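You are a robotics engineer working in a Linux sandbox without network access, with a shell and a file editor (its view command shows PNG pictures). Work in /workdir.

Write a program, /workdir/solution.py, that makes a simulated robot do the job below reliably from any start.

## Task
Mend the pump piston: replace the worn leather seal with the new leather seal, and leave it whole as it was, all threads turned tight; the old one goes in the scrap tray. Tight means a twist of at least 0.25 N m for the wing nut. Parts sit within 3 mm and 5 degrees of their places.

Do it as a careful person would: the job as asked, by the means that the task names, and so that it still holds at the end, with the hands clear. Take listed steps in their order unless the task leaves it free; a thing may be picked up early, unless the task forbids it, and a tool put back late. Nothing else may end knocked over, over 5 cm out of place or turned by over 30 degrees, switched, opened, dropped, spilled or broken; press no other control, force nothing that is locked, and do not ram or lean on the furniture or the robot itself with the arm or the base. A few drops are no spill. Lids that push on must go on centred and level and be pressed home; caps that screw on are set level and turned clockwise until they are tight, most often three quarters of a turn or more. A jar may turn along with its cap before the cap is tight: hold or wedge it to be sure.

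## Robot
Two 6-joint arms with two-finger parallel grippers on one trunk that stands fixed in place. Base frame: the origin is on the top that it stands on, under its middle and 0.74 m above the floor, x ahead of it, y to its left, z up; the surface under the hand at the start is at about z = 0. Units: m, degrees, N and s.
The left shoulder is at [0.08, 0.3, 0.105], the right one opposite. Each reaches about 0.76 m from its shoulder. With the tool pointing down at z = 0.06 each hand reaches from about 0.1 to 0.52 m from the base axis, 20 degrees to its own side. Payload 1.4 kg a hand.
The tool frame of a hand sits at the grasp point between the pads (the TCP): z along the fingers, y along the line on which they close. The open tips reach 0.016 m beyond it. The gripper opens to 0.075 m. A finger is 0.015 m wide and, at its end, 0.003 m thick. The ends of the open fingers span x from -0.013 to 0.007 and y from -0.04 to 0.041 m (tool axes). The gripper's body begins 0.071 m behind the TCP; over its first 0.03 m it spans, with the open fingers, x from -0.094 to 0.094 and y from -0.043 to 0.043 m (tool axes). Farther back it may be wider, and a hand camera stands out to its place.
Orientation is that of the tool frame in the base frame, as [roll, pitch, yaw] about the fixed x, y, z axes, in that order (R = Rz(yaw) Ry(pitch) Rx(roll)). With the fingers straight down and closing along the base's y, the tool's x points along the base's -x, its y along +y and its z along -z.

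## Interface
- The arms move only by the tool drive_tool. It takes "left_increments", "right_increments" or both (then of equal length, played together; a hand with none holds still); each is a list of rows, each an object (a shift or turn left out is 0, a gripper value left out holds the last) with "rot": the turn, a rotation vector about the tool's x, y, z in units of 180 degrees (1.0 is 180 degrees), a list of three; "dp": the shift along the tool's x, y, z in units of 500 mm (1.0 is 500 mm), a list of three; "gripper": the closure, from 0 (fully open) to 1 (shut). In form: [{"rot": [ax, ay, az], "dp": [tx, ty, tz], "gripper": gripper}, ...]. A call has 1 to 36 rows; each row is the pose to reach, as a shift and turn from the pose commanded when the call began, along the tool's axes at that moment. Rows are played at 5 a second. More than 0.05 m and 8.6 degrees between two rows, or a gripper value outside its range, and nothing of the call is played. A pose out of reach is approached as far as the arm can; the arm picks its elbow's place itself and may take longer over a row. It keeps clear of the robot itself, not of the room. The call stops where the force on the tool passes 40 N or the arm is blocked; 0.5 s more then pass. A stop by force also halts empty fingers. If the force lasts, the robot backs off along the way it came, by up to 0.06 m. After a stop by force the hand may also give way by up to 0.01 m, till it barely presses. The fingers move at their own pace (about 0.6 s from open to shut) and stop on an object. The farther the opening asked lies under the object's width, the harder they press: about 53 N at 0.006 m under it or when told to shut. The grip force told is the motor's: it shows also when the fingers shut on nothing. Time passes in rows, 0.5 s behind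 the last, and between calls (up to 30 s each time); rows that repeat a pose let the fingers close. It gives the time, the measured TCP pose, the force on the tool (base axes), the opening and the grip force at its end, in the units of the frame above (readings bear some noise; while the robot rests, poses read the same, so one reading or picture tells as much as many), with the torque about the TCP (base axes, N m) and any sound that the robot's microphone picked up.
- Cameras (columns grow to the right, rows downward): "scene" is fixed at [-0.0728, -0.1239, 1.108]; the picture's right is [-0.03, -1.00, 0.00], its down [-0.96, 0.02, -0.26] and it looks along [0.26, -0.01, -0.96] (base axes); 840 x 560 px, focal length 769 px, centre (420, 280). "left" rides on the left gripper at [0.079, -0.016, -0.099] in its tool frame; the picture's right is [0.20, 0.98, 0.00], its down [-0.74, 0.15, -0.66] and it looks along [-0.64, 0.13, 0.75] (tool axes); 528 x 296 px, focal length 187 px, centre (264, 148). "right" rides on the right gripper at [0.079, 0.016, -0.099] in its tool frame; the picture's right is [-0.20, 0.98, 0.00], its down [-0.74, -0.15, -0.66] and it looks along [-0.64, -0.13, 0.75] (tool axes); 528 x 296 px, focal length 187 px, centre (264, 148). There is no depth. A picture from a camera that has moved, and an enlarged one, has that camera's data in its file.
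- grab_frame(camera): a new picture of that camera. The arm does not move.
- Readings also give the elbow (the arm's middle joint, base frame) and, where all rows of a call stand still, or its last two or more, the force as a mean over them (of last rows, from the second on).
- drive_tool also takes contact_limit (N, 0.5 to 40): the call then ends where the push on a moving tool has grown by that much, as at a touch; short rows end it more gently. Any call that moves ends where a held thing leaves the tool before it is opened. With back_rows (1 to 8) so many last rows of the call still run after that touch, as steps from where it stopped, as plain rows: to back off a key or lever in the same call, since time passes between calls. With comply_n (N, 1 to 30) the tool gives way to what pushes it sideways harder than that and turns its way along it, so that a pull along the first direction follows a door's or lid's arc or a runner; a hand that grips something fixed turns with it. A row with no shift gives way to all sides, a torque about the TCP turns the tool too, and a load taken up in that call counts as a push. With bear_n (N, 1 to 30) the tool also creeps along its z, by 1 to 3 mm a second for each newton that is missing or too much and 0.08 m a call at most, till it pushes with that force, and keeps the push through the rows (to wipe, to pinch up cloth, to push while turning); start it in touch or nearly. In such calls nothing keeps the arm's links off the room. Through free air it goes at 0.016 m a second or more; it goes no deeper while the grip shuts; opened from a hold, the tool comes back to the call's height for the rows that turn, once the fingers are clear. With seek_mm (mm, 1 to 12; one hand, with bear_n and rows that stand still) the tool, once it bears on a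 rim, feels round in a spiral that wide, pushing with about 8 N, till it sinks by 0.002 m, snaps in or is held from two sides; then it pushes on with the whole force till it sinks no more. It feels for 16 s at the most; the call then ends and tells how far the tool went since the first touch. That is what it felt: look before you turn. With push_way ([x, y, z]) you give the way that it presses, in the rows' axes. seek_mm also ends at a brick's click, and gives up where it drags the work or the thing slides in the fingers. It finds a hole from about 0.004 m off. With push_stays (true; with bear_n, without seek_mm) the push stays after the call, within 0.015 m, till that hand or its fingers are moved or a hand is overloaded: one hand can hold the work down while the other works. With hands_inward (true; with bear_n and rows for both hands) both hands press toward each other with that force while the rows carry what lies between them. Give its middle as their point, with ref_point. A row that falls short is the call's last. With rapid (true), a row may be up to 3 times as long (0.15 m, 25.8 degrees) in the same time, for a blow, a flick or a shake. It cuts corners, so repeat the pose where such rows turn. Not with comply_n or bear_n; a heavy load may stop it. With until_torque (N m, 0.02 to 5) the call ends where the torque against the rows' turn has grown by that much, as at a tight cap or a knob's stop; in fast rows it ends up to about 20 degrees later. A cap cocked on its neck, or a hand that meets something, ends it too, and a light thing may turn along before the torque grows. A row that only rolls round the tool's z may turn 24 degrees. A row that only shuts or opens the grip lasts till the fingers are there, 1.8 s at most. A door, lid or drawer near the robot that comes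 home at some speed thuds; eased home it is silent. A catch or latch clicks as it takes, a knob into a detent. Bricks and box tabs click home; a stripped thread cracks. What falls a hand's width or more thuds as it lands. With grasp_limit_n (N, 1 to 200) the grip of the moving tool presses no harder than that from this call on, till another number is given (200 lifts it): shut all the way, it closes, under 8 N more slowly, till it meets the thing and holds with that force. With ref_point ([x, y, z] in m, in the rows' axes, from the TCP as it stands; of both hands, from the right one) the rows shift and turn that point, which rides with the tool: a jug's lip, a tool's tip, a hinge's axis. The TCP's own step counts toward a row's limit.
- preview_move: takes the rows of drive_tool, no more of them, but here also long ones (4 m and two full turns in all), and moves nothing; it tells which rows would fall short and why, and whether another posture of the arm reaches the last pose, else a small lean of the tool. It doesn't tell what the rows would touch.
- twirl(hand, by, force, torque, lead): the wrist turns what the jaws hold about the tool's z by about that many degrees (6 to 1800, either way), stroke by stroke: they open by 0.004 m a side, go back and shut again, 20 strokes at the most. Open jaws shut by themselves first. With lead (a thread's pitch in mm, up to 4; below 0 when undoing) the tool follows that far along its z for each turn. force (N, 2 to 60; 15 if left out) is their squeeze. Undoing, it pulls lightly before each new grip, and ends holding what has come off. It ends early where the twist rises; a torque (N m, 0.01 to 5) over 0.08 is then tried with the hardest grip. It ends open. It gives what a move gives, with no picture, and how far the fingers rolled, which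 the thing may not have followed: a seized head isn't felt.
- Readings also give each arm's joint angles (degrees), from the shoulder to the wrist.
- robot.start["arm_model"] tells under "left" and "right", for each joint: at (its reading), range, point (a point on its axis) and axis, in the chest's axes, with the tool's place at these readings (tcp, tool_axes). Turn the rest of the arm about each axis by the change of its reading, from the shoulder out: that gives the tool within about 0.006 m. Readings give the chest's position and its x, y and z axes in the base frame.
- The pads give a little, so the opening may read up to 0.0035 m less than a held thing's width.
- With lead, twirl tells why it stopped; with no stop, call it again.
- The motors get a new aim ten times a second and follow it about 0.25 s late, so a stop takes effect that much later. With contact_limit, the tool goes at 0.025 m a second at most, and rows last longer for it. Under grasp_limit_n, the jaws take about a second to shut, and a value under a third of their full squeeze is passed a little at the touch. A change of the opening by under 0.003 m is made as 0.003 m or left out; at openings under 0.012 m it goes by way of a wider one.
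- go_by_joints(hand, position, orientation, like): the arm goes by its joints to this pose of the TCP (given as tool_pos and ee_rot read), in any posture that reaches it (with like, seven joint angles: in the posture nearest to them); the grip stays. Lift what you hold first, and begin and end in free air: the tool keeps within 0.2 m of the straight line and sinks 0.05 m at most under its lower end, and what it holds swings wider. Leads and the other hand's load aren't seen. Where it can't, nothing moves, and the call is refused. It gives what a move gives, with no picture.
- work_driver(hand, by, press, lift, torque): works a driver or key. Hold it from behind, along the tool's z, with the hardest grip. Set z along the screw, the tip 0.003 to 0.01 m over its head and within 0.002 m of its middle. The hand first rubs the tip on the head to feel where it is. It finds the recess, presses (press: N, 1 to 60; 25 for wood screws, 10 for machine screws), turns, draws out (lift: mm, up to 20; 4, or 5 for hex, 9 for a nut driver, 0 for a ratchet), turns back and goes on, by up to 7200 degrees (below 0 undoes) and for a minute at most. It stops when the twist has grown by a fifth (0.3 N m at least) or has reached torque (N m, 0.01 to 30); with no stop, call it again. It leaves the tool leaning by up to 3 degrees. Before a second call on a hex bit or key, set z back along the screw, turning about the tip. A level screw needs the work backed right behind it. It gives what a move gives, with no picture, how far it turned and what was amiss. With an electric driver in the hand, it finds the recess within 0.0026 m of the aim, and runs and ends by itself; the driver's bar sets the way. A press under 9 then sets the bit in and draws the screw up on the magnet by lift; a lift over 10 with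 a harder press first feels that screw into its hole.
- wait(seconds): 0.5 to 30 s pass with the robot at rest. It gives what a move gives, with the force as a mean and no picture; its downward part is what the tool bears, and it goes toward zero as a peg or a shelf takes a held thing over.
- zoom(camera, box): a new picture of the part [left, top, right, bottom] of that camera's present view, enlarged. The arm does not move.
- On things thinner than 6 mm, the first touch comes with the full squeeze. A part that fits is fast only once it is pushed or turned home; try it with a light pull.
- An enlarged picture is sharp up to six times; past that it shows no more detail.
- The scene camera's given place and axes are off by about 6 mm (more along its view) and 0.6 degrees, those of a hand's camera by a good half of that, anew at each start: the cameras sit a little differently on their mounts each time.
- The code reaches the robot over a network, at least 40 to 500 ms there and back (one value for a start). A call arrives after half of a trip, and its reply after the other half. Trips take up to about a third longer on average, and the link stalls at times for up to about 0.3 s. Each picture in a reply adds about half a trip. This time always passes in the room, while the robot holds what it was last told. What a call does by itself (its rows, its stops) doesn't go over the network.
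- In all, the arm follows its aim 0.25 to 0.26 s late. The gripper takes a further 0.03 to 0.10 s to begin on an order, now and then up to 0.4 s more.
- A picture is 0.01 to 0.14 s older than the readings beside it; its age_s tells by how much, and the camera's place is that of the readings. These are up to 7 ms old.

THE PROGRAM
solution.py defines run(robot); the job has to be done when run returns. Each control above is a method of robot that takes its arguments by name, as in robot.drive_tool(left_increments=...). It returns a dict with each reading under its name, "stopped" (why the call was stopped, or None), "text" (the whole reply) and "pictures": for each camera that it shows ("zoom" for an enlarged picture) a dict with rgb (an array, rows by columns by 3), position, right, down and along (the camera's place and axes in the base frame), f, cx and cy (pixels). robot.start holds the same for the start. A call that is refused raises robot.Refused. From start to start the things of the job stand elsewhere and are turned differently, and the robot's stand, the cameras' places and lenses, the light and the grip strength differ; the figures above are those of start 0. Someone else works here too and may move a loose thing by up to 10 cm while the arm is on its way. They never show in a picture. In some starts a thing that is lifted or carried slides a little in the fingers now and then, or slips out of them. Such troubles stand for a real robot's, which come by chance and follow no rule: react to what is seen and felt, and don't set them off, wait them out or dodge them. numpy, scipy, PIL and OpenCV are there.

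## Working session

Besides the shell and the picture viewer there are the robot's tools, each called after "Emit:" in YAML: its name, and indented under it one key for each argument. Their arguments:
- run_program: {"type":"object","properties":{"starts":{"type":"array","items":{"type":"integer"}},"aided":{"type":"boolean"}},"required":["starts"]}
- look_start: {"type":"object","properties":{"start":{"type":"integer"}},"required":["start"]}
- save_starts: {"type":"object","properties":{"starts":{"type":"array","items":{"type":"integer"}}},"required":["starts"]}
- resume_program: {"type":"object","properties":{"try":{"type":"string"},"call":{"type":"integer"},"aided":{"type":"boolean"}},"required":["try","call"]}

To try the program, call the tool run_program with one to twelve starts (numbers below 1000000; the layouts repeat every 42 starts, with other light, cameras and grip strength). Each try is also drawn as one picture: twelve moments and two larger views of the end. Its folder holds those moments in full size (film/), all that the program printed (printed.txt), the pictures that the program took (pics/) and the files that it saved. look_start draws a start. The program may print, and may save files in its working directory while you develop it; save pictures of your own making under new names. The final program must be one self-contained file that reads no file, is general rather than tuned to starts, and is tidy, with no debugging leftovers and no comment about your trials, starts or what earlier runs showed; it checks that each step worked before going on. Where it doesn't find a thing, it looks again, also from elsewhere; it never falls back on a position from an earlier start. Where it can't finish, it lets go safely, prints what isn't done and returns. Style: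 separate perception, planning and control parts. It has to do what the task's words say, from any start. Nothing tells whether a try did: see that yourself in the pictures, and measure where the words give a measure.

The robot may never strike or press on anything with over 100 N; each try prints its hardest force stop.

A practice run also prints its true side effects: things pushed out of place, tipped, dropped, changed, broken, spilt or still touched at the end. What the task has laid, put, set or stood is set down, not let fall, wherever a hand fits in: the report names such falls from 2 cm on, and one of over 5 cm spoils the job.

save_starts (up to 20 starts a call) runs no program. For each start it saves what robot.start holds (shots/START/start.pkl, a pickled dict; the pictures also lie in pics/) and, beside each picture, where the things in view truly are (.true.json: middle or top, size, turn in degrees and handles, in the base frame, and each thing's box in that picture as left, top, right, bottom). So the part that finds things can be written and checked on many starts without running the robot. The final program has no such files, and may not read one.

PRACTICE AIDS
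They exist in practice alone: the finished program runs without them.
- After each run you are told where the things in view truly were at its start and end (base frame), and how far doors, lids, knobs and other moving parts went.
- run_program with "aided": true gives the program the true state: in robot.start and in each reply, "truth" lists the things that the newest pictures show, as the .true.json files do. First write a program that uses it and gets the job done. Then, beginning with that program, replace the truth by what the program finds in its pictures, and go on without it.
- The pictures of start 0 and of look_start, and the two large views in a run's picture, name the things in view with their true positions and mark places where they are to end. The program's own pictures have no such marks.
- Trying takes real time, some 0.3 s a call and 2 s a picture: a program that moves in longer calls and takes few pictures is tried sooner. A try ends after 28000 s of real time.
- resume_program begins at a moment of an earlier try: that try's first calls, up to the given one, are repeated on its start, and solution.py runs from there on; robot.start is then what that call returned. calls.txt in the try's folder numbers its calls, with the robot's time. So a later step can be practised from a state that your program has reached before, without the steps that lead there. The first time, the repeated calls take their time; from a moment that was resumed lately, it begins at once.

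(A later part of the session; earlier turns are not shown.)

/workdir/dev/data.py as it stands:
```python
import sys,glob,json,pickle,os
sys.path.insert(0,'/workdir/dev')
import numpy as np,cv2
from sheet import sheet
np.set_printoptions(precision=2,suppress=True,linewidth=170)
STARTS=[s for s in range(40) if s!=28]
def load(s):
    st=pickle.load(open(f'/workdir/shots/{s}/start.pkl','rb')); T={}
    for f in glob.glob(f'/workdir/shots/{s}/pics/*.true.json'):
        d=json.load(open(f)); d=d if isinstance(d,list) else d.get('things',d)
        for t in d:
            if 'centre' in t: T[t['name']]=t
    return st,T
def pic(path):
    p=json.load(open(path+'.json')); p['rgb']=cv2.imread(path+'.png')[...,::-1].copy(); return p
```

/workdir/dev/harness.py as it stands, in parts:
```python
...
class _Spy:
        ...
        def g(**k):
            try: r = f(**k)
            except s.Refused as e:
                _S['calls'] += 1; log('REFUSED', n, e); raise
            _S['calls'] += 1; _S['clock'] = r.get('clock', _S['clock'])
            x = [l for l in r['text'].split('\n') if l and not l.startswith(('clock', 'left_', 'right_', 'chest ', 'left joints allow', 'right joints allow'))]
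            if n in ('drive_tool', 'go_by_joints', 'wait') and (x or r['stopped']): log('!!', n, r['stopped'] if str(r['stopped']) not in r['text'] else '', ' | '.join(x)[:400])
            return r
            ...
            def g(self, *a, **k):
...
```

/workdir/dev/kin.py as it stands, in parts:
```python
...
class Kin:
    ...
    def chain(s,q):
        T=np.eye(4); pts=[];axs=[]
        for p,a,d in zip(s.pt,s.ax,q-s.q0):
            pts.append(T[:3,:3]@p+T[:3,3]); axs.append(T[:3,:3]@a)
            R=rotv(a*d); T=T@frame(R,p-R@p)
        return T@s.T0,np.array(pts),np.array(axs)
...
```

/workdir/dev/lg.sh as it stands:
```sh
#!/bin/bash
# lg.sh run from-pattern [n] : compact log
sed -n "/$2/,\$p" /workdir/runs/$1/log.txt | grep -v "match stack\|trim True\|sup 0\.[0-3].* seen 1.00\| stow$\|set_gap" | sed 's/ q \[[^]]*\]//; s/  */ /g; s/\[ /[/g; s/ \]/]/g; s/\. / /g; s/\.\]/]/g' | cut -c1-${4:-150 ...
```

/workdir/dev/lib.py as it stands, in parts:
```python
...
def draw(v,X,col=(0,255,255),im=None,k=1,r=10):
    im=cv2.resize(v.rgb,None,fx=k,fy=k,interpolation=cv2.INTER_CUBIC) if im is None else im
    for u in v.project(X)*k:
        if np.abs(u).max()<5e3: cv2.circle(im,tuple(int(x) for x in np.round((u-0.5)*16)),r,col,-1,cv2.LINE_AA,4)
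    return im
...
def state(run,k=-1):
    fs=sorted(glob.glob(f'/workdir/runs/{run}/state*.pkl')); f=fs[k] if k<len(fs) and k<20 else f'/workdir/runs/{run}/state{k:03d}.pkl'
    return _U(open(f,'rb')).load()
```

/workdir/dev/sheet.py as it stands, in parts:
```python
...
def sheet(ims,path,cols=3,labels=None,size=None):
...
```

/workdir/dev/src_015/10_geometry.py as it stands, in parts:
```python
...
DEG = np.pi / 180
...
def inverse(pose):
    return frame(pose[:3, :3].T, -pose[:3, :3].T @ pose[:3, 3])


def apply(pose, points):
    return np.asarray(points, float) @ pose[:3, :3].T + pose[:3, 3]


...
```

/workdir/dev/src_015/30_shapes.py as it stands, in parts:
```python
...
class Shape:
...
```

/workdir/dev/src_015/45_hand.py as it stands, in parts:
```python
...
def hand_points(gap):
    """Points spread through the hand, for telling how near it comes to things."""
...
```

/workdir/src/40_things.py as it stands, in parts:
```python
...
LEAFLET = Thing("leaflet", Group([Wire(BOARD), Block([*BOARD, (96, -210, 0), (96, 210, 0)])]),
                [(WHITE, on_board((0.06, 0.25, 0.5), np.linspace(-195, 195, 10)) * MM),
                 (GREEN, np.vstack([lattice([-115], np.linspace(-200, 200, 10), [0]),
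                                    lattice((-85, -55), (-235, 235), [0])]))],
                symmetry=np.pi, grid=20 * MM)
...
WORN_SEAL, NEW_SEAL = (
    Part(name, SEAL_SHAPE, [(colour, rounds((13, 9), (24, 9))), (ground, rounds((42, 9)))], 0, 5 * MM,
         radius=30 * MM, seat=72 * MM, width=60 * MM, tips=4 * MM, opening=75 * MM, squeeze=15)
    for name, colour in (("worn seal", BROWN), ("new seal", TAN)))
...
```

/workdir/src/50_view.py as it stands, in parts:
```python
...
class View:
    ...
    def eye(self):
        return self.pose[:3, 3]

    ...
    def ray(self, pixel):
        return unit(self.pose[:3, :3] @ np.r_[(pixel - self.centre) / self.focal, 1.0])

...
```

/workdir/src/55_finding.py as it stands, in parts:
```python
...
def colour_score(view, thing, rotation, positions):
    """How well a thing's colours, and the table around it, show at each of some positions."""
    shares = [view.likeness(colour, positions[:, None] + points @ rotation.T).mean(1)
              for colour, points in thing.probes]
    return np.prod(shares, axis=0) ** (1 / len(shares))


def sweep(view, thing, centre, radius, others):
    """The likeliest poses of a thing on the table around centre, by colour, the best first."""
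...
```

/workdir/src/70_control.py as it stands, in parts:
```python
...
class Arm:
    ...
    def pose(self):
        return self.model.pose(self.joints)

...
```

View /workdir/runs/018_start4/film.png

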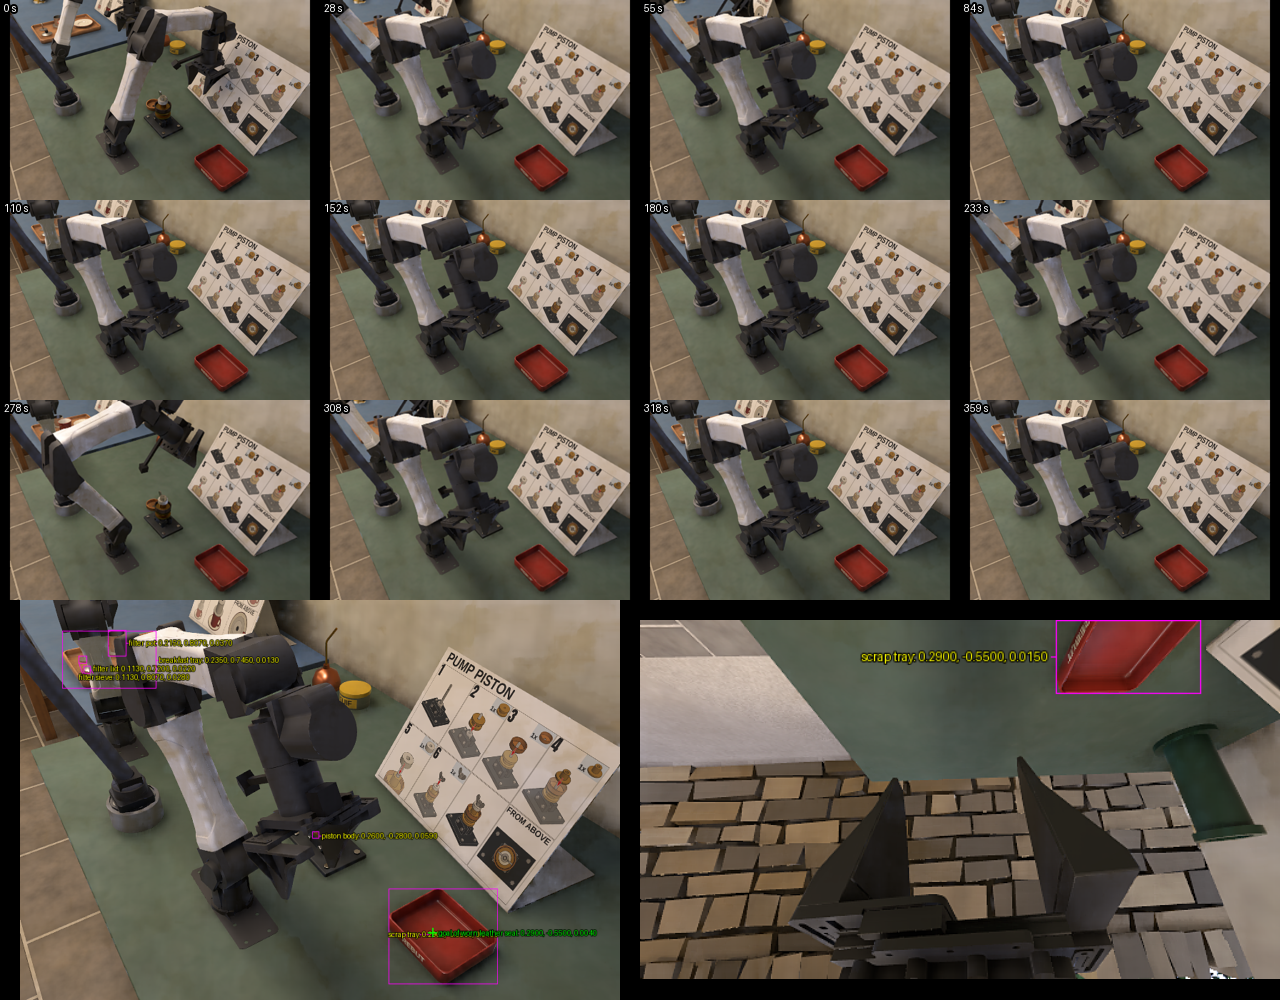

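```bash
cd /workdir && sed -n 1,140p runs/018_start4/log.txt | grep -v glide | sed 's/  */ /g' | cut -c1-130 | head -70; echo; dev/lg.sh 018_start2 "survey" 400 130 | grep -v glide | sed -n 1,34p
```

```text
 0.0 #0 survey
 0.0 #0 stow
 7.0 #2 stow
 14.1 #5 search_bench piston .
 14.1 #5 stow
 14.1 #5 stow
 14.1 #7 match stack pic 7 sup 0.12 seen 1.00 at [556.4 32.2 2.5] d [26.4 12.2 2.5 1.2 -1. 1.7]
 14.1 #8 match stack pic 8 sup 0.09 seen 1.00 at [561.9 40.5 -1.8] d [-8.1 -9.5 -1.8 0.2 -0.2 -1. ]
 14.1 #9 match stack pic 9 sup 0.10 seen 1.00 at [563.4 44.8 -1.9] d [-36.6 -45.2 -1.9 0.5 0.2 -0.6]
 14.1 #10 match stack pic 10 sup 0.20 seen 1.00 at [ 423.6 -532.9 -1.7] d [-16.4 -2.9 -1.7 -0.6 1.5 -2.1]
 14.1 #11 match stack pic 11 sup 0.22 seen 1.00 at [ 453.4 -459. -1.5] d [ -6.6 -39. -1.5 0.2 0.3 -0.1]
 26.3 #18 match stack pic 18 sup 0.14 seen 0.84 at [549.1 160.6 0.3] d [39.1 -9.4 0.3 1.1 0.6 -1.3]
 26.3 #19 match stack pic 19 sup 0.13 seen 0.86 at [563.7 149. -3.1] d [-16.3 9. -3.1 -0.5 -1.4 1.4]
 26.3 #20 match stack pic 20 sup 0.07 seen 0.71 at [544.4 97.3 0.8] d [ 14.4 -22.7 0.8 0.8 0.1 1.8]
 31.8 #24 match stack pic 24 sup 0.66 seen 0.76 at [ 248.8 -283.9 9. ] d [ 8.8 -3.9 9. -0.3 -2.8 -2.5]
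 31.8 #24 -> True
 31.8 #24 search_bench leaflet
 31.8 #24 stow
 39.5 #25 stow
 39.5 #27 match leaflet pic 27 sup 0.94 seen 0.97 at [ 537.3 -393.3 -4.1] d [ 7.3 -3.3 -4.1 -0.7 2.7 1.8]
 39.5 #27 -> True
 39.5 #27 search_bench scrap tray
 39.5 #27 stow
 39.5 #27 stow
 39.5 #29 match tray pic 29 sup 0.89 seen 1.00 at [ 301.3 -557.5 -14.4] d [ 11.3 12.5 -14.4 -1.6 -0.7 -0.6]
 39.5 #29 match tray pic 29 sup 0.46 seen 1.00 at [ 279.1 -556. 0.8] d [-10.9 14. 0.8 -0.3 0.4 0.2]
 39.5 #29 -> True
 39.5 #29 search_bench new seal
 39.5 #29 stow
 39.5 #29 stow
 39.5 #31 match seal pic 31 sup 0.18 seen 1.00 at [641.3 257.7 -1.1] d [16.3 -2.3 -1.1 -0.3 -0.1 -0. ]
 39.5 #32 match seal pic 32 sup 0.01 seen 0.39 at [ 62.2 -547.1 -0. ] d [22.2 7.9 -0. 0. 0. 0. ]
 39.5 #33 match seal pic 33 sup 0.00 seen 0.39 at [ 159.9 -611.8 0.1] d [ 4.9 18.2 0.1 -0. 0. 0. ]
 39.5 #34 match seal pic 34 sup 0.20 seen 1.00 at [638.1 258. 1.1] d [-11.9 -12. 1.1 0.6 -0. 0. ]
 39.5 #35 match seal pic 35 sup 0.00 seen 0.51 at [ 70.6 -543.7 -0.1] d [ 5.6 21.3 -0.1 -0. -0.1 -0. ]
 51.0 #42 match seal pic 42 sup 0.00 seen 0.38 at [644.2 -92.9 0.2] d [ 29.2 -32.9 0.2 0. -0. 0. ]
 51.0 #43 match seal pic 43 sup 0.00 seen 0.37 at [514.5 295.3 0. ] d [19.5 -9.7 0. 0. 0. 0. ]
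 51.0 #44 match seal pic 44 sup 0.00 seen 0.36 at [628.1 -55.2 -0. ] d [ 23.1 -25.2 -0. -0. 0. -0. ]
 51.0 #45 match seal pic 45 sup 0.00 seen 0.40 at [550.1 196.8 0. ] d [ 25.1 -18.2 0. 0. 0. 0. ]
 51.0 #46 match seal pic 46 sup 0.07 seen 0.39 at [559.9 163.3 0. ] d [19.9 -1.7 0. 0. 0. -0. ]
 55.4 #50 match seal pic 50 sup 0.00 seen 0.37 at [449.4 124.7 0. ] d [14.4 -5.3 0. 0. 0. 0. ]
 55.4 #51 match seal pic 51 sup 0.00 seen 0.32 at [458.2 160.5 0. ] d [ 8.2 -9.5 0. 0. 0. 0. ]
 55.4 #52 match seal pic 52 sup 0.00 seen 0.29 at [ 329.4 -176.5 -0. ] d [ 4.4 -11.5 -0. 0. -0. -0. ]
 55.4 #53 match seal pic 53 sup 0.00 seen 0.39 at [474.4 187.9 0. ] d [14.4 -7.1 0. 0. 0. 0. ]
 55.4 #54 match seal pic 54 sup 0.00 seen 0.36 at [497.4 259.1 0. ] d [17.4 9.1 0. 0. 0. 0. ]
 55.4 #54 stow
 66.6 #59 match seal pic 59 sup 0.00 seen 0.36 at [ 260.7 -654. -0.1] d [ 5.7 -9. -0.1 0. -0. -0. ]
 66.6 #60 match seal pic 60 sup 0.02 seen 0.46 at [ 304.5 -636.2 -0.1] d [ 9.5 -11.2 -0.1 -0. -0. -0. ]
 66.6 #61 match seal pic 61 sup 0.24 seen 0.18 at [ 335.6 -589.9 -0.1] d [10.6 10.1 -0.1 -0. -0.1 0. ]
 66.6 #62 match seal pic 62 sup 0.03 seen 0.50 at [ 389.7 -582.8 0.1] d [ 9.7 -12.8 0.1 0. -0. 0. ]
 66.6 #63 match seal pic 63 sup 0.20 seen 0.19 at [ 335.2 -592.7 -0.3] d [-9.8 -7.7 -0.3 -0. -0.1 0. ]
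 71.0 #67 match seal pic 67 sup 0.05 seen 0.27 at [632.1 95.3 0.2] d [22.1 40.3 0.2 0. -0. -0. ]
 71.0 #68 match seal pic 68 sup 0.00 seen 0.31 at [614.1 32.5 0. ] d [19.1 22.5 0. 0. 0. 0. ]
 71.0 #69 match seal pic 69 sup 0.00 seen 0.34 at [590.9 -41.3 0. ] d [10.9 -6.3 0. 0. 0. 0. ]
 71.0 #70 match seal pic 70 sup 0.06 seen 0.27 at [632.3 96.5 0. ] d [12.3 11.5 0. -0. 0. 0. ]
 71.0 #71 match seal pic 71 sup 0.00 seen 0.30 at [ 396.6 -610.7 -0. ] d [ 6.6 -15.7 -0. 0. 0. 0. ]
 75.4 #75 match seal pic 75 sup 0.18 seen 1.00 at [667.9 322. 2.7] d [22.9 -3. 2.7 -0.3 -0. 0. ]
 75.4 #76 match seal pic 76 sup 0.16 seen 1.00 at [666.4 318.9 3.3] d [ -3.6 -26.1 3.3 -0.2 -0.4 0. ]
 75.4 #77 match seal pic 77 sup 0.00 seen 0.42 at [364.1 104.3 0. ] d [14.1 9.3 0. 0. 0. 0. ]
 75.4 #78 match seal pic 78 sup 0.00 seen 0.44 at [374.6 83.1 0. ] d [14.6 13.1 0. 0. 0. 0. ]
 75.4 #79 match seal pic 79 sup 0.00 seen 0.41 at [396.8 18.6 0. ] d [11.8 3.6 0. 0. 0. 0. ]
 75.4 #79 stow
 83.4 #80 -> False
 83.4 #80 SETBACK in survey the new seal is nowhere to be seen
 83.4 #80 survey
 83.4 #80 stow
 83.4 #80 stow
 83.4 #81 search_bench piston .
 83.4 #81 stow
 83.4 #81 stow

 0.0 #0 survey
 14.5 #5 search_bench piston .
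 14.5 #7 -> True
 14.5 #7 search_bench leaflet
 14.5 #9 match leaflet pic 9 sup 0.52 seen 0.72 at [584.5 108.8 2.3] d [54.5 -1.2 2.3 -0.2 -0.2 0.6]
 14.5 #9 -> True
 14.5 #9 search_bench scrap tray
 14.5 #11 match tray pic 11 sup 0.64 seen 1.00 at [331.7 -188 -6.2] d [1.7 -8 -6.2 0.1 1.4 -0.6]
 14.5 #11 match tray pic 11 sup 0.45 seen 1.00 at [317.6 -175.8 0.3] d [-12.4 4.2 0.3 0.3 0.1 -0.5]
 14.5 #12 match tray pic 12 sup 0.47 seen 1.00 at [331.5 -194.9 -6] d [1.5 35.1 -6 0.3 1.5 -0.5]
 14.5 #13 match tray pic 13 sup 0.46 seen 1.00 at [317.7 -175.7 0.2] d [17.7 -35.7 0.2 0.3 0.1 -10.5]
 14.5 #15 match tray pic 15 sup 0.34 seen 0.92 at [346.4 -176 0.4] d [-33.6 14 0.4 -0 -0 -0.6]
 27.8 #19 match tray pic 19 sup 0.08 seen 0.40 at [590.3 432.8 0.6] d [60.3 2.8 0.6 0.1 0 -2.7]
 27.8 #19 match tray pic 19 sup 0.14 seen 0.44 at [586.8 440.5 0.8] d [56.8 10.5 0.8 0.1 0 -5.1]
 27.8 #20 match tray pic 20 sup 0.00 seen 0.12 at [279.9 561 0] d [9.9 -29 0 0 0 0]
 27.8 #20 match tray pic 20 sup 0.00 seen 0.23 at [279.9 561 0] d [9.9 -29 0 0 0 0]
 27.8 #21 match tray pic 21 sup 0.00 seen 0.10 at [401.3 484.3 0] d [1.3 -25.7 0 0 0 0]
 27.8 #21 match tray pic 21 sup 0.00 seen 0.18 at [401.3 484.3 0] d [1.3 -25.7 0 0 0 0]
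 27.8 #22 match tray pic 22 sup 0.00 seen 0.15 at [203.4 611.4 -0] d [13.4 -28.6 -0 0 0 0]
 27.8 #22 match tray pic 22 sup 0.00 seen 0.28 at [203.4 611.4 -0] d [13.4 -28.6 -0 0 0 0]
 27.8 #23 match tray pic 23 sup 0.00 seen 0.40 at [525.7 445.8 0] d [45.7 -4.2 0 0 0 0]
 27.8 #23 match tray pic 23 sup 0.00 seen 0.31 at [525.7 445.8 0] d [45.7 -4.2 0 0 0 0]
 34.6 #27 match tray pic 27 sup 0.17 seen 0.50 at [496.4 315.3 0.7] d [46.4 -14.7 0.7 -0.1 0 24.2]
 34.6 #27 match tray pic 27 sup 0.14 seen 0.44 at [488.2 311.9 0.5] d [38.2 -18.1 0.5 0 -0 -8.8]
 34.6 #28 match tray pic 28 sup 0.00 seen 0.17 at [381.9 488.9 0] d [-8.1 -31.1 0 0 0 0]
 34.6 #28 match tray pic 28 sup 0.00 seen 0.29 at [381.9 488.9 0] d [-8.1 -31.1 0 0 0 0]
 34.6 #29 match tray pic 29 sup 0.00 seen 0.04 at [390.5 401.1 0] d [-9.5 -28.9 0 0 0 0]
 34.6 #29 match tray pic 29 sup 0.00 seen 0.00 at [390.5 401.1 0] d [-9.5 -28.9 0 0 0 0]
 34.6 #30 match tray pic 30 sup 0.00 seen 0.07 at [417.5 351.5 0] d [-12.5 -28.5 0 0 0 0]
 34.6 #30 match tray pic 30 sup 0.00 seen 0.18 at [417.5 351.5 0] d [-12.5 -28.5 0 0 0 0]
 34.6 #31 match tray pic 31 sup 0.00 seen 0.16 at [363.8 540.1 0] d [-6.2 -29.9 0 0 0 0]
 34.6 #31 match tray pic 31 sup 0.00 seen 0.28 at [363.8 540.1 0] d [-6.2 -29.9 0 0 0 0]
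 41.3 #35 match tray pic 35 sup 0.70 seen 0.67 at [358.1 -251.1 -0.5] d [-11.9 28.9 -0.5 -0.4 -0.8 1.3]
 41.3 #35 match tray pic 35 sup 0.94 seen 0.77 at [367.5 -232.1 1.3] d [-2.5 47.9 1.3 -2.7 0.5 -0.9]
```

```bash
cd /workdir && grep -B9 -A5 '!!' runs/018_start3/log.txt | grep -v "match stack" | sed 's/  */ /g' | cut -c1-200 | head -30; echo; dev/lg.sh 018_start7 "#203 *fit follower" 48 160
```

```text
1584.7 #707 -> (left 0.000)
1584.7 #707 stow
1584.7 #707 take worn seal 0.000
1596.1 #708 glide l n1 err [ 0.1 -0.5 3.1] q [ 0.2 -0.4 -0.1 0.2 0.3 0.6] at [433. 144. 77.] F[-2. 0. 0.] Tz 0.05 gap 74.8/0
1596.1 #708 see_on_table worn seal
1596.1 #709 match seal pic 709 sup 0.84 seen 1.00 at [432. 144.7 -1.3] d [ 0. 0.9 -0.5 0.3 0.1 0. ]
1596.1 #709 -> True
1596.1 #709 close_on worn seal [432. 144.7 -1.3] 0.911 [ 1. 0. 19.7]
1599.3 #710 glide l n5 err [ 0.4 -1.7 1.7] q [ 0.3 -0.4 0.1 -0.3 0.2 -0.1] at [433. 144. 22.] F[-2. -0. -0.] Tz -0.03 gap 74.8/0
1600.9 #711 !! drive_tool stops so far: 1, the hardest at 40 N | stopped in row 2 (left hand): the force on the tool passed its limit at 40 N (the readings are from after the stop); the commanded pose
1600.9 #711 trim False err [-1.2 -1. -2.2]
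1602.1 #712 !! go_by_joints None stops so far: 1, the hardest at 40 N
1605.2 #713 !! drive_tool None stops so far: 1, the hardest at 40 N
1605.2 #713 shut F[-1. 0. -0.] Tz -0.01 gap 59.9/14
1605.2 #713 lift 0.029
1607.7 #714 !! drive_tool None stops so far: 1, the hardest at 40 N
1607.7 #714 glide l n4 err [ 0.6 -0.5 -1.3] q [ 0.1 0.3 -0.2 0. 0. -0. ] at [432. 144. 55.] F[1. 0. 0.] Tz 0.00 gap 59.9/14
1607.7 #714 park left
1607.7 #715 match seal pic 715 sup 0.71 seen 1.00 at [431.6 143.6 37.4] d [-0.8 -0.8 0. 0.4 0.2 0. ]
1607.7 #715 see_held True grip [ 0.5 0.1 17.6] tilt 0.5 at [431.6 143.6 37.4]
1607.7 #715 set_down St[430. 146. 0.]
1610.2 #716 !! drive_tool None stops so far: 1, the hardest at 40 N
1610.2 #716 glide l n1 err [ 1.3 -1.8 -1.8] q [ 0.2 0.6 -0.5 -0. -0. 0.1] at [432. 144. 56.] F[ 4. -2. 1.] Tz 0.02 gap 59.9/15
1610.2 #717 match seal pic 717 sup 0.75 seen 1.00 at [431.4 144. 38.2] d [-0. -0. 0. 0. 0.1 0. ]
1610.2 #717 see_held True grip [ 0.5 0.2 17.6] tilt 0.2 at [431.4 144. 38.2]
1610.2 #717 lower [430.1 145.7 0. ] 0.914
1613.6 #718 !! drive_tool None stops so far: 1, the hardest at 40 N
1613.6 #718 glide l n6 err [ 1.7 -1.8 1.6] q [ 0.2 0. -0.4 0.1 0. 0.1] at [432. 144. 17.] F[-2. -1. 2.] Tz 0.01 gap 59.9/14
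1613.6 #718 -> True
1613.6 #718 let_go

330.1 #203 fit follower
330.1 #203 choose follower .
330.1 #203 -> (left 0.611)
330.1 #203 take follower 0.611
333.7 #204 glide l n6 err [1.8 2.5 -1.9] at [424 -99 71] F[3 -3 1] Tz 0.08 gap 39.3/0
333.7 #204 see_on_table follower
333.7 #205 match follower pic 205 sup 0.95 seen 1.00 at [431.1 -135.3 0.7] d [2.3 2.9 1.7 -0.5 -0.6 -0]
333.7 #205 -> True
333.7 #205 close_on follower [431.1 -135.3 0.7] -1.395 [12.1 0 26.8]
335.9 #206 glide l n5 err [2.3 -0.1 4.7] at [432 -130 36] F[-0 1 -0] Tz 0.04 gap 39.3/0
345.1 #214 shut F[3 -4 1] Tz 0.02 gap 23.8/32
345.1 #214 lift 0.031
346.9 #215 glide l n4 err [-2.5 2.1 -2.1] at [428 -128 67] F[-2 1 -1] Tz 0.00 gap 23.8/32
346.9 #216 match follower pic 216 sup 0.85 seen 0.91 at [427.7 -132.8 39.1] d [0.1 0.2 0.6 -0.6 0.1 -0]
346.9 #216 see_held True grip [12.4 0.2 25.5] tilt 0.8 at [427.7 -132.8 39.1]
346.9 #216 put_on_rod
346.9 #216 start_on_rod -0.926 0.005
349.6 #217 !! drive_tool stopped in row 5 (left hand): the held thing left the tool; the commanded pose is now the measured one
349.6 #217 glide l n18 err [75.8 -67.9 22.3] at [384 -97 195] F[-0 1 -1] Tz -0.01 gap 0.0/36
349.6 #217 SETBACK in start_on_rod the follower left the fingers
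349.6 #217 retreat
353.6 #220 glide l n5 err [1.2 -1.9 -0.7] at [371 -64 235] F[2 -2 1] Tz -0.06 gap 25.1/0
353.6 #220 find follower
355.8 #221 glide l n3 err [-0.5 1.1 -0.1] at [346 -51 136] F[2 -2 2] Tz -0.03 gap 74.5/0
355.8 #221 see_on_table follower
355.8 #222 match follower pic 222 sup 0.87 seen 0.85 at [408.3 -116.8 0.7] d [20.8 -12.4 0.7 -0.1 -0.1 -0]
355.8 #222 -> True
355.8 #222 fit follower
355.8 #222 choose follower .
355.8 #222 -> (left 0.506)
355.8 #222 take follower 0.506
360.5 #223 glide l n9 err [0.7 -0.8 0.5] at [412 -87 78] F[3 -3 2] Tz 0.00 gap 39.5/0
360.5 #223 see_on_table follower
360.5 #224 match follower pic 224 sup 0.94 seen 1.00 at [408.7 -116.3 0.2] d [0.4 0.5 -0.5 -0.5 -0.5 0]
360.5 #224 -> True
360.5 #224 close_on follower [408.7 -116.3 0.2] -1.660 [10.2 0 27.6]
362.8 #225 glide l n5 err [-0.4 1.8 0.2] at [409 -110 32] F[-4 4 -2] Tz -0.02 gap 39.5/0
369.8 #231 shut F[1 -0 1] Tz 0.02 gap 23.5/32
369.8 #231 lift 0.030
371.6 #232 glide l n4 err [-1.1 1.5 0.7] at [408 -110 69] F[-11 10 -6] Tz -0.01 gap 23.5/32
371.6 #233 match follower pic 233 sup 0.85 seen 0.89 at [407.1 -115.5 41.7] d [0.1 -0.8 0.9 -0.6 0.3 -0]
371.6 #233 see_held True grip [8.9 0.1 26.3] tilt 0.8 at [407.1 -115.5 41.7]
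371.6 #233 put_on_rod
371.6 #233 start_on_rod -0.926 0.005
377.1 #234 glide l n15 err [-4.2 3.9 -10] at [303 -25 162] F[2 -2 -0] Tz -0.04 gap 23.4/31
377.1 #234 line_up -0.926
377.1 #235 match follower pic 235 sup 0.88 seen 0.89 at [305.5 -28.4 134.3] d [0.1 -0.3 -0.2 -0.2 0.2 0]
377.1 #235 see_held True grip [8.7 0 26.6] tilt 2.6 at [305.5 -28.4 134.3]
```

```bash
cd /workdir && grep -n "put_aside wing nut" -A40 runs/018_start6/log.txt | grep -v "match" | sed -n 8,32p | sed 's/  */ /g' | cut -c1-170; grep -B2 -A28 "wrench" runs/018_start6/log.txt | grep -v "match stack" | sed 's/  */ /g' | cut -c1-170 | tail -32; ls runs/018_start6/pics | wc -l; ls runs/018_start6/pics | head -5
```

```text
39- 41.4 #22 glide l n4 err [ 1.7 -1. 0.8] q [ 0.2 0.1 -0.3 -0.2 0.4 -0.3] at [257. 105. 222.] F[ 0. 0. -0.] Tz 0.00 gap 75.0/0
41- 44.6 #24 glide l n7 err [-1.5 1.2 0.1] q [-0. -0.1 0.1 0.3 0.1 0.6] at [269. 123. 221.] F[-2. 1. -1.] Tz 0.07 gap 75.0/0
43- 44.6 #25 unscrew
44- 44.6 #25 approach
45- 47.1 #26 glide l n4 err [-1.3 1.6 -0.1] q [ 0.1 -0.4 0.5 0. 0.2 -0.2] at [302. 76. 196.] F[-2. 2. -1.] Tz -0.05 gap 75.0/0
46- 49.2 #27 glide l n5 err [-0.5 0.6 1.9] q [ 0. -0. -0.4 0.6 0.2 0.2] at [310. 68. 144.] F[ 1. -1. 2.] Tz 0.01 gap 75.0/0
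49- 49.2 #28 look foot [311.2 67.4 0.1] height 114.12 yaw 43.5 hand 0.2
50- 51.7 #29 glide l n3 err [-1.3 0.4 -3.6] q [-0.1 0.2 0.6 -0.4 -0.5 -0.7] at [309. 68. 133.] F[ 1. 0. -2.] Tz -0.10 gap 75.0/0
53- 51.7 #30 look foot [311.1 67.1 0.1] height 114.15 yaw 42.7 hand 42.9
54- 53.2 #31 trim True err [-0.7 0.5 -2.3]
55- 54.8 #32 shut F[ 2. -1. 1.] Tz 0.02 gap 48.3/60
56- 57.5 #33 glide l n8 err [-0.6 0. -2.6] q [-0.1 0.1 0.5 -0.4 -0.4 -0.4] at [310. 66. 134.] F[-3. 2. -4.] Tz -0.05 gap 48.5/60
57- 58.5 #34 set_gap F[-1. 1. -1.] Tz 0.00 gap 75.0/0
58- 61.4 #35 glide l n9 err [1.7 0.2 1.2] q [-0.1 0. -0.3 -0.2 0.3 0.9] at [313. 68. 138.] F[ 1. -1. 1.] Tz 0.09 gap 75.0/0
61- 61.4 #36 look foot [310.8 67.2 0.2] height 114.08 yaw -89.9 hand -89.5
62- 63.0 #37 trim True err [0.2 0.3 1.4]
63- 64.6 #38 shut F[-1. 0. 1.] Tz 0.00 gap 48.3/60
64- 67.5 #39 glide l n9 err [-0.1 -0.8 1.7] q [ 0.1 -0.2 -0.2 -0.2 -0.1 -1.3] at [310. 66. 139.] F[2. 1. 1.] Tz -0.15 gap 48.3/60
65- 68.5 #40 set_gap F[0. 0. 0.] Tz 0.02 gap 75.0/0
66- 71.4 #41 glide l n9 err [ 1. 1.4 -0.1] q [-0.2 0.2 -0.2 0.1 0.2 0.6] at [313. 69. 138.] F[-2. 1. -2.] Tz 0.11 gap 75.0/0
649.6 #390 match nut pic 390 sup 0.65 seen 0.98 at [311.2 66.9 113.9] d [-0.2 -0.4 0.5 0.2 0.3 0.8]
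649.6 #390 look foot [311.4 67.3 -0. ] height 113.40 yaw 90.9 hand 89.8
652.3 #392 trim True err [-0.9 -0.4 1.9]
654.0 #393 shut F[ 4. -2. 4.] Tz 0.03 gap 48.0/60
663.0 #394 !! drive_tool stopped in row 24 (left hand): the torque grew by the amount asked; the commanded pose is now the measured one
663.0 #394 glide l n60 err [-2.2 -1.1 1.9] q [ -3.5 -0. -0.2 -9. 12.5 107.8] at [310. 67. 138.] F[-0. -0. -0.] Tz -0.03 gap 48.0/60
663.0 #394 wrench 0.600
670.0 #400 -> True
670.0 #400 withdraw
671.9 #402 set_gap F[-2. 2. -2.] Tz -0.01 gap 75.0/0
671.9 #403 match nut pic 403 sup 0.54 seen 0.87 at [311.2 66.2 113.2] d [ 0.4 -0.6 0.2 -0.1 -0.3 1.2]
671.9 #403 look foot [310.8 66.8 -0.1] height 113.87 yaw 13.9 hand 13.5
674.6 #404 glide l n5 err [ 0.1 1.5 -0.3] q [-0.2 -0.5 0.7 -0.5 0. -0.2] at [302. 74. 192.] F[-1. 1. -1.] Tz -0.01 gap 75.0/0
674.6 #404 -> True
674.6 #404 inspect
674.6 #404 search_bench scrap tray
674.6 #404 stow
680.3 #405 glide l n23 err [-1.3 1. 2.5] q [ 0.1 -0.3 -0.2 -0.3 0.6 -0.4] at [ 82. 490. 225.] F[ 0. -0. -0.] Tz -0.04 gap 75.0/0
680.3 #405 stow
680.3 #407 match tray pic 407 sup 0.67 seen 1.00 at [ 346.2 -205.3 -15.2] d [ 6.2 -35.3 -15.2 -1.2 0.1 -0. ]
680.3 #407 match tray pic 407 sup 0.47 seen 1.00 at [ 331.1 -192.8 -0.1] d [ -8.9 -22.8 -0.1 -0.2 -0. 0.3]
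680.3 #407 -> True
680.3 #407 search_bench worn seal
680.3 #407 stow
680.3 #407 stow
680.3 #409 match seal pic 409 sup 0.87 seen 1.00 at [ 342. -203.5 -0.5] d [ 2. 1.5 -0.5 -0.2 0.1 0. ]
680.3 #409 -> True
680.3 #409 stow
680.3 #409 stow
680.3 #409 end; real 1299 cpu 52
680.3 #409 left errors [-0.18 0.39 -0.5 0.46 1.5 1.42 -0.29 -0.46 -0.32 0.01 -0.39 -0.72 0.86 -0.1 -0.19] lead [0.64 1.61 1.1 1.69 1.41 1.27 0.23 1.01 0.94 1.58 1.21 1.6 
680.3 #409 right errors [0. 0. 0. 0. 0. 0. 0. 0. 0. 0. 0. 0. 0. 0. 0.] lead [0.51 0.89 1.2 0.92 1.15 1. 0.4 0.85 0.68 1.15 1.15 1. ] break [1.7 1.7 1.7 1.7 1.7 1.7]
180
000_left.json
000_left.png
000_right.json
000_right.png
000_scene.json
```

```bash
cd /workdir && ls runs/018_start4/pics | grep png | sed -n 1,75p | tr '\n' ' '; cat > dev/t.py <<'E'
from lib import *
job=state('018_start4',1)
V=job.bench.views
print(len(V))
ims=[]
for v in V[-6:]:
    im=draw(v,np.array([[0.284,-0.179,0.009]]),(255,0,255),r=40); ims.append(im)
    print([(g[:2,3]*1e3).round(0).tolist() for g in sweep(v,NEW_SEAL,np.array([.284,-.179,0]),0.06,Shape())], colour_score(v,NEW_SEAL,np.eye(3),np.array([[0.284,-0.179,0]])))
sheet(ims,'view/a.png',cols=3,size=(440,247))
for s in (0,1,2,3,5,6,7,9,11,12,34):
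    j=state(f'018_start{s}',1); T=load(s)[1]; p=j.bench.poses.get(LEAFLET)
    print(s, None if p is None else ((inverse(p)@np.r_[T['leaflet']['centre'],1])[:2]*1e3).round(0), end='; ')
E
python dev/t.py
```

```text
000_left.png 000_right.png 000_scene.png 007_scene.png 008_scene.png 009_zoom.png 010_zoom.png 011_zoom.png 012_zoom.png 013_zoom.png 016_left.png 017_left.png 019_left.png 020_left.png 021_zoom.png 022_zoom.png 023_zoom.png 026_left.png 027_left.png 028_zoom.png 031_scene.png 032_zoom.png 033_scene.png 034_zoom.png 035_scene.png 036_zoom.png 037_zoom.png 038_zoom.png 039_zoom.png 040_zoom.png 043_left.png 044_left.png 046_left.png 047_left.png 048_zoom.png 049_zoom.png 050_zoom.png 051_zoom.png 052_zoom.png 055_left.png 056_left.png 057_zoom.png 058_zoom.png 059_zoom.png 060_zoom.png 061_zoom.png 065_right.png 066_right.png 067_zoom.png 068_zoom.png 069_zoom.png 070_zoom.png 071_zoom.png 074_right.png 075_right.png 076_zoom.png 077_zoom.png 078_zoom.png 079_zoom.png 080_zoom.png 082_right.png 083_right.png 084_zoom.png 085_zoom.png 087_zoom.png 088_zoom.png 089_zoom.png 092_scene.png 093_scene.png 094_zoom.png 095_zoom.png 096_zoom.png 097_zoom.png 098_zoom.png 101_left.png 10
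[] [0.3]
[] [0.3]
[[309.0, -209.0], [324.0, -169.0], [304.0, -234.0], [304.0, -184.0], [329.0, -144.0]] [0.3]
[] [0.3]
[] [0.3]
[] [0.3]
0 [ 1. -3.]; 1 [-7.  0.]; 2 [11. -5.]; 3 [-4.  4.]; 5 [-9. -7.]; 6 [-6.  1.]; 7 [-9.  0.]; 9 [-17.  -9.]; 11 [-6. 21.]; 12 [ 2. -9.]; 34 [-2. 11.]; 
```

View /workdir/view/a.png

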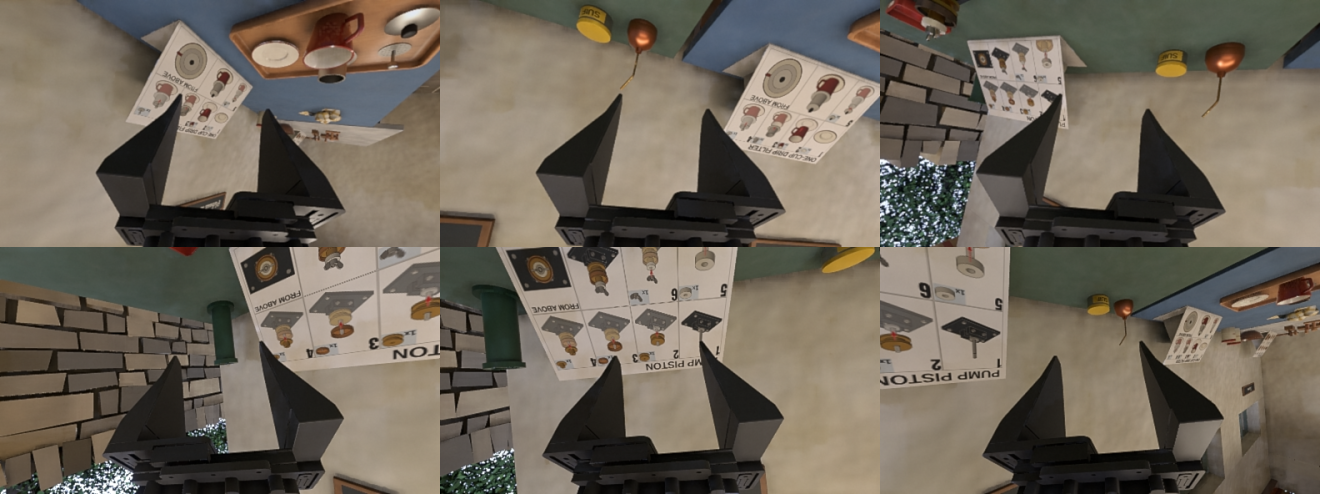

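```bash
cd /workdir && cat > dev/t.py <<'E'
from lib import *
job=state('018_start4',1); a=job.hands[1].arm
for q in ([0,-28,105,74,90,0],[0,-28,105,86,90,0],[0,-20,95,86,90,0],[0,-15,88,86,90,0],[0,-10,80,86,90,0],[0,-25,95,86,90,0]):
    P=a.chain.pose(np.array(q)*DEG); C=P@a.mount; v=a.camera.whole; v.pose=C
    hit=lambda u:(lambda r:(C[:3,3]-r*C[2,3]/r[2])[:2].round(2))(v.ray(np.array(u,float)))
    print(q,P[:3,3],C[:3,3],hit([264,5]),hit([264,130]),hit([20,20]),hit([508,20]), apply(P,hand_points(0.075))[:,2].min())
E
python dev/t.py
```

```text
[0, -28, 105, 74, 90, 0] [ 0.26 -0.3   0.22] [ 0.14 -0.28  0.27] [ 0.31 -0.29] [ 0.69 -0.36] [ 0.26 -0.6 ] [0.44 0.11] 0.2030630136111018
[0, -28, 105, 86, 90, 0] [ 0.21 -0.3   0.21] [ 0.11 -0.28  0.28] [ 0.21 -0.29] [ 0.46 -0.34] [ 0.16 -0.59] [0.31 0.06] 0.19197125014058278
[0, -20, 95, 86, 90, 0] [ 0.25 -0.3   0.23] [ 0.14 -0.28  0.3 ] [ 0.27 -0.29] [ 0.55 -0.34] [ 0.21 -0.62] [0.37 0.09] 0.21582406455581807
[0, -15, 88, 86, 90, 0] [ 0.27 -0.3   0.25] [ 0.16 -0.28  0.31] [ 0.31 -0.29] [ 0.63 -0.35] [ 0.25 -0.63] [0.42 0.12] 0.23178415795125437
[0, -10, 80, 86, 90, 0] [ 0.3  -0.3   0.27] [ 0.19 -0.28  0.33] [ 0.36 -0.29] [ 0.73 -0.36] [ 0.3  -0.65] [0.49 0.15] 0.25060631196104716
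[0, -25, 95, 86, 90, 0] [ 0.24 -0.3   0.25] [ 0.12 -0.28  0.31] [ 0.28 -0.29] [ 0.63 -0.35] [ 0.22 -0.63] [0.4  0.12] 0.2298602382674354
```

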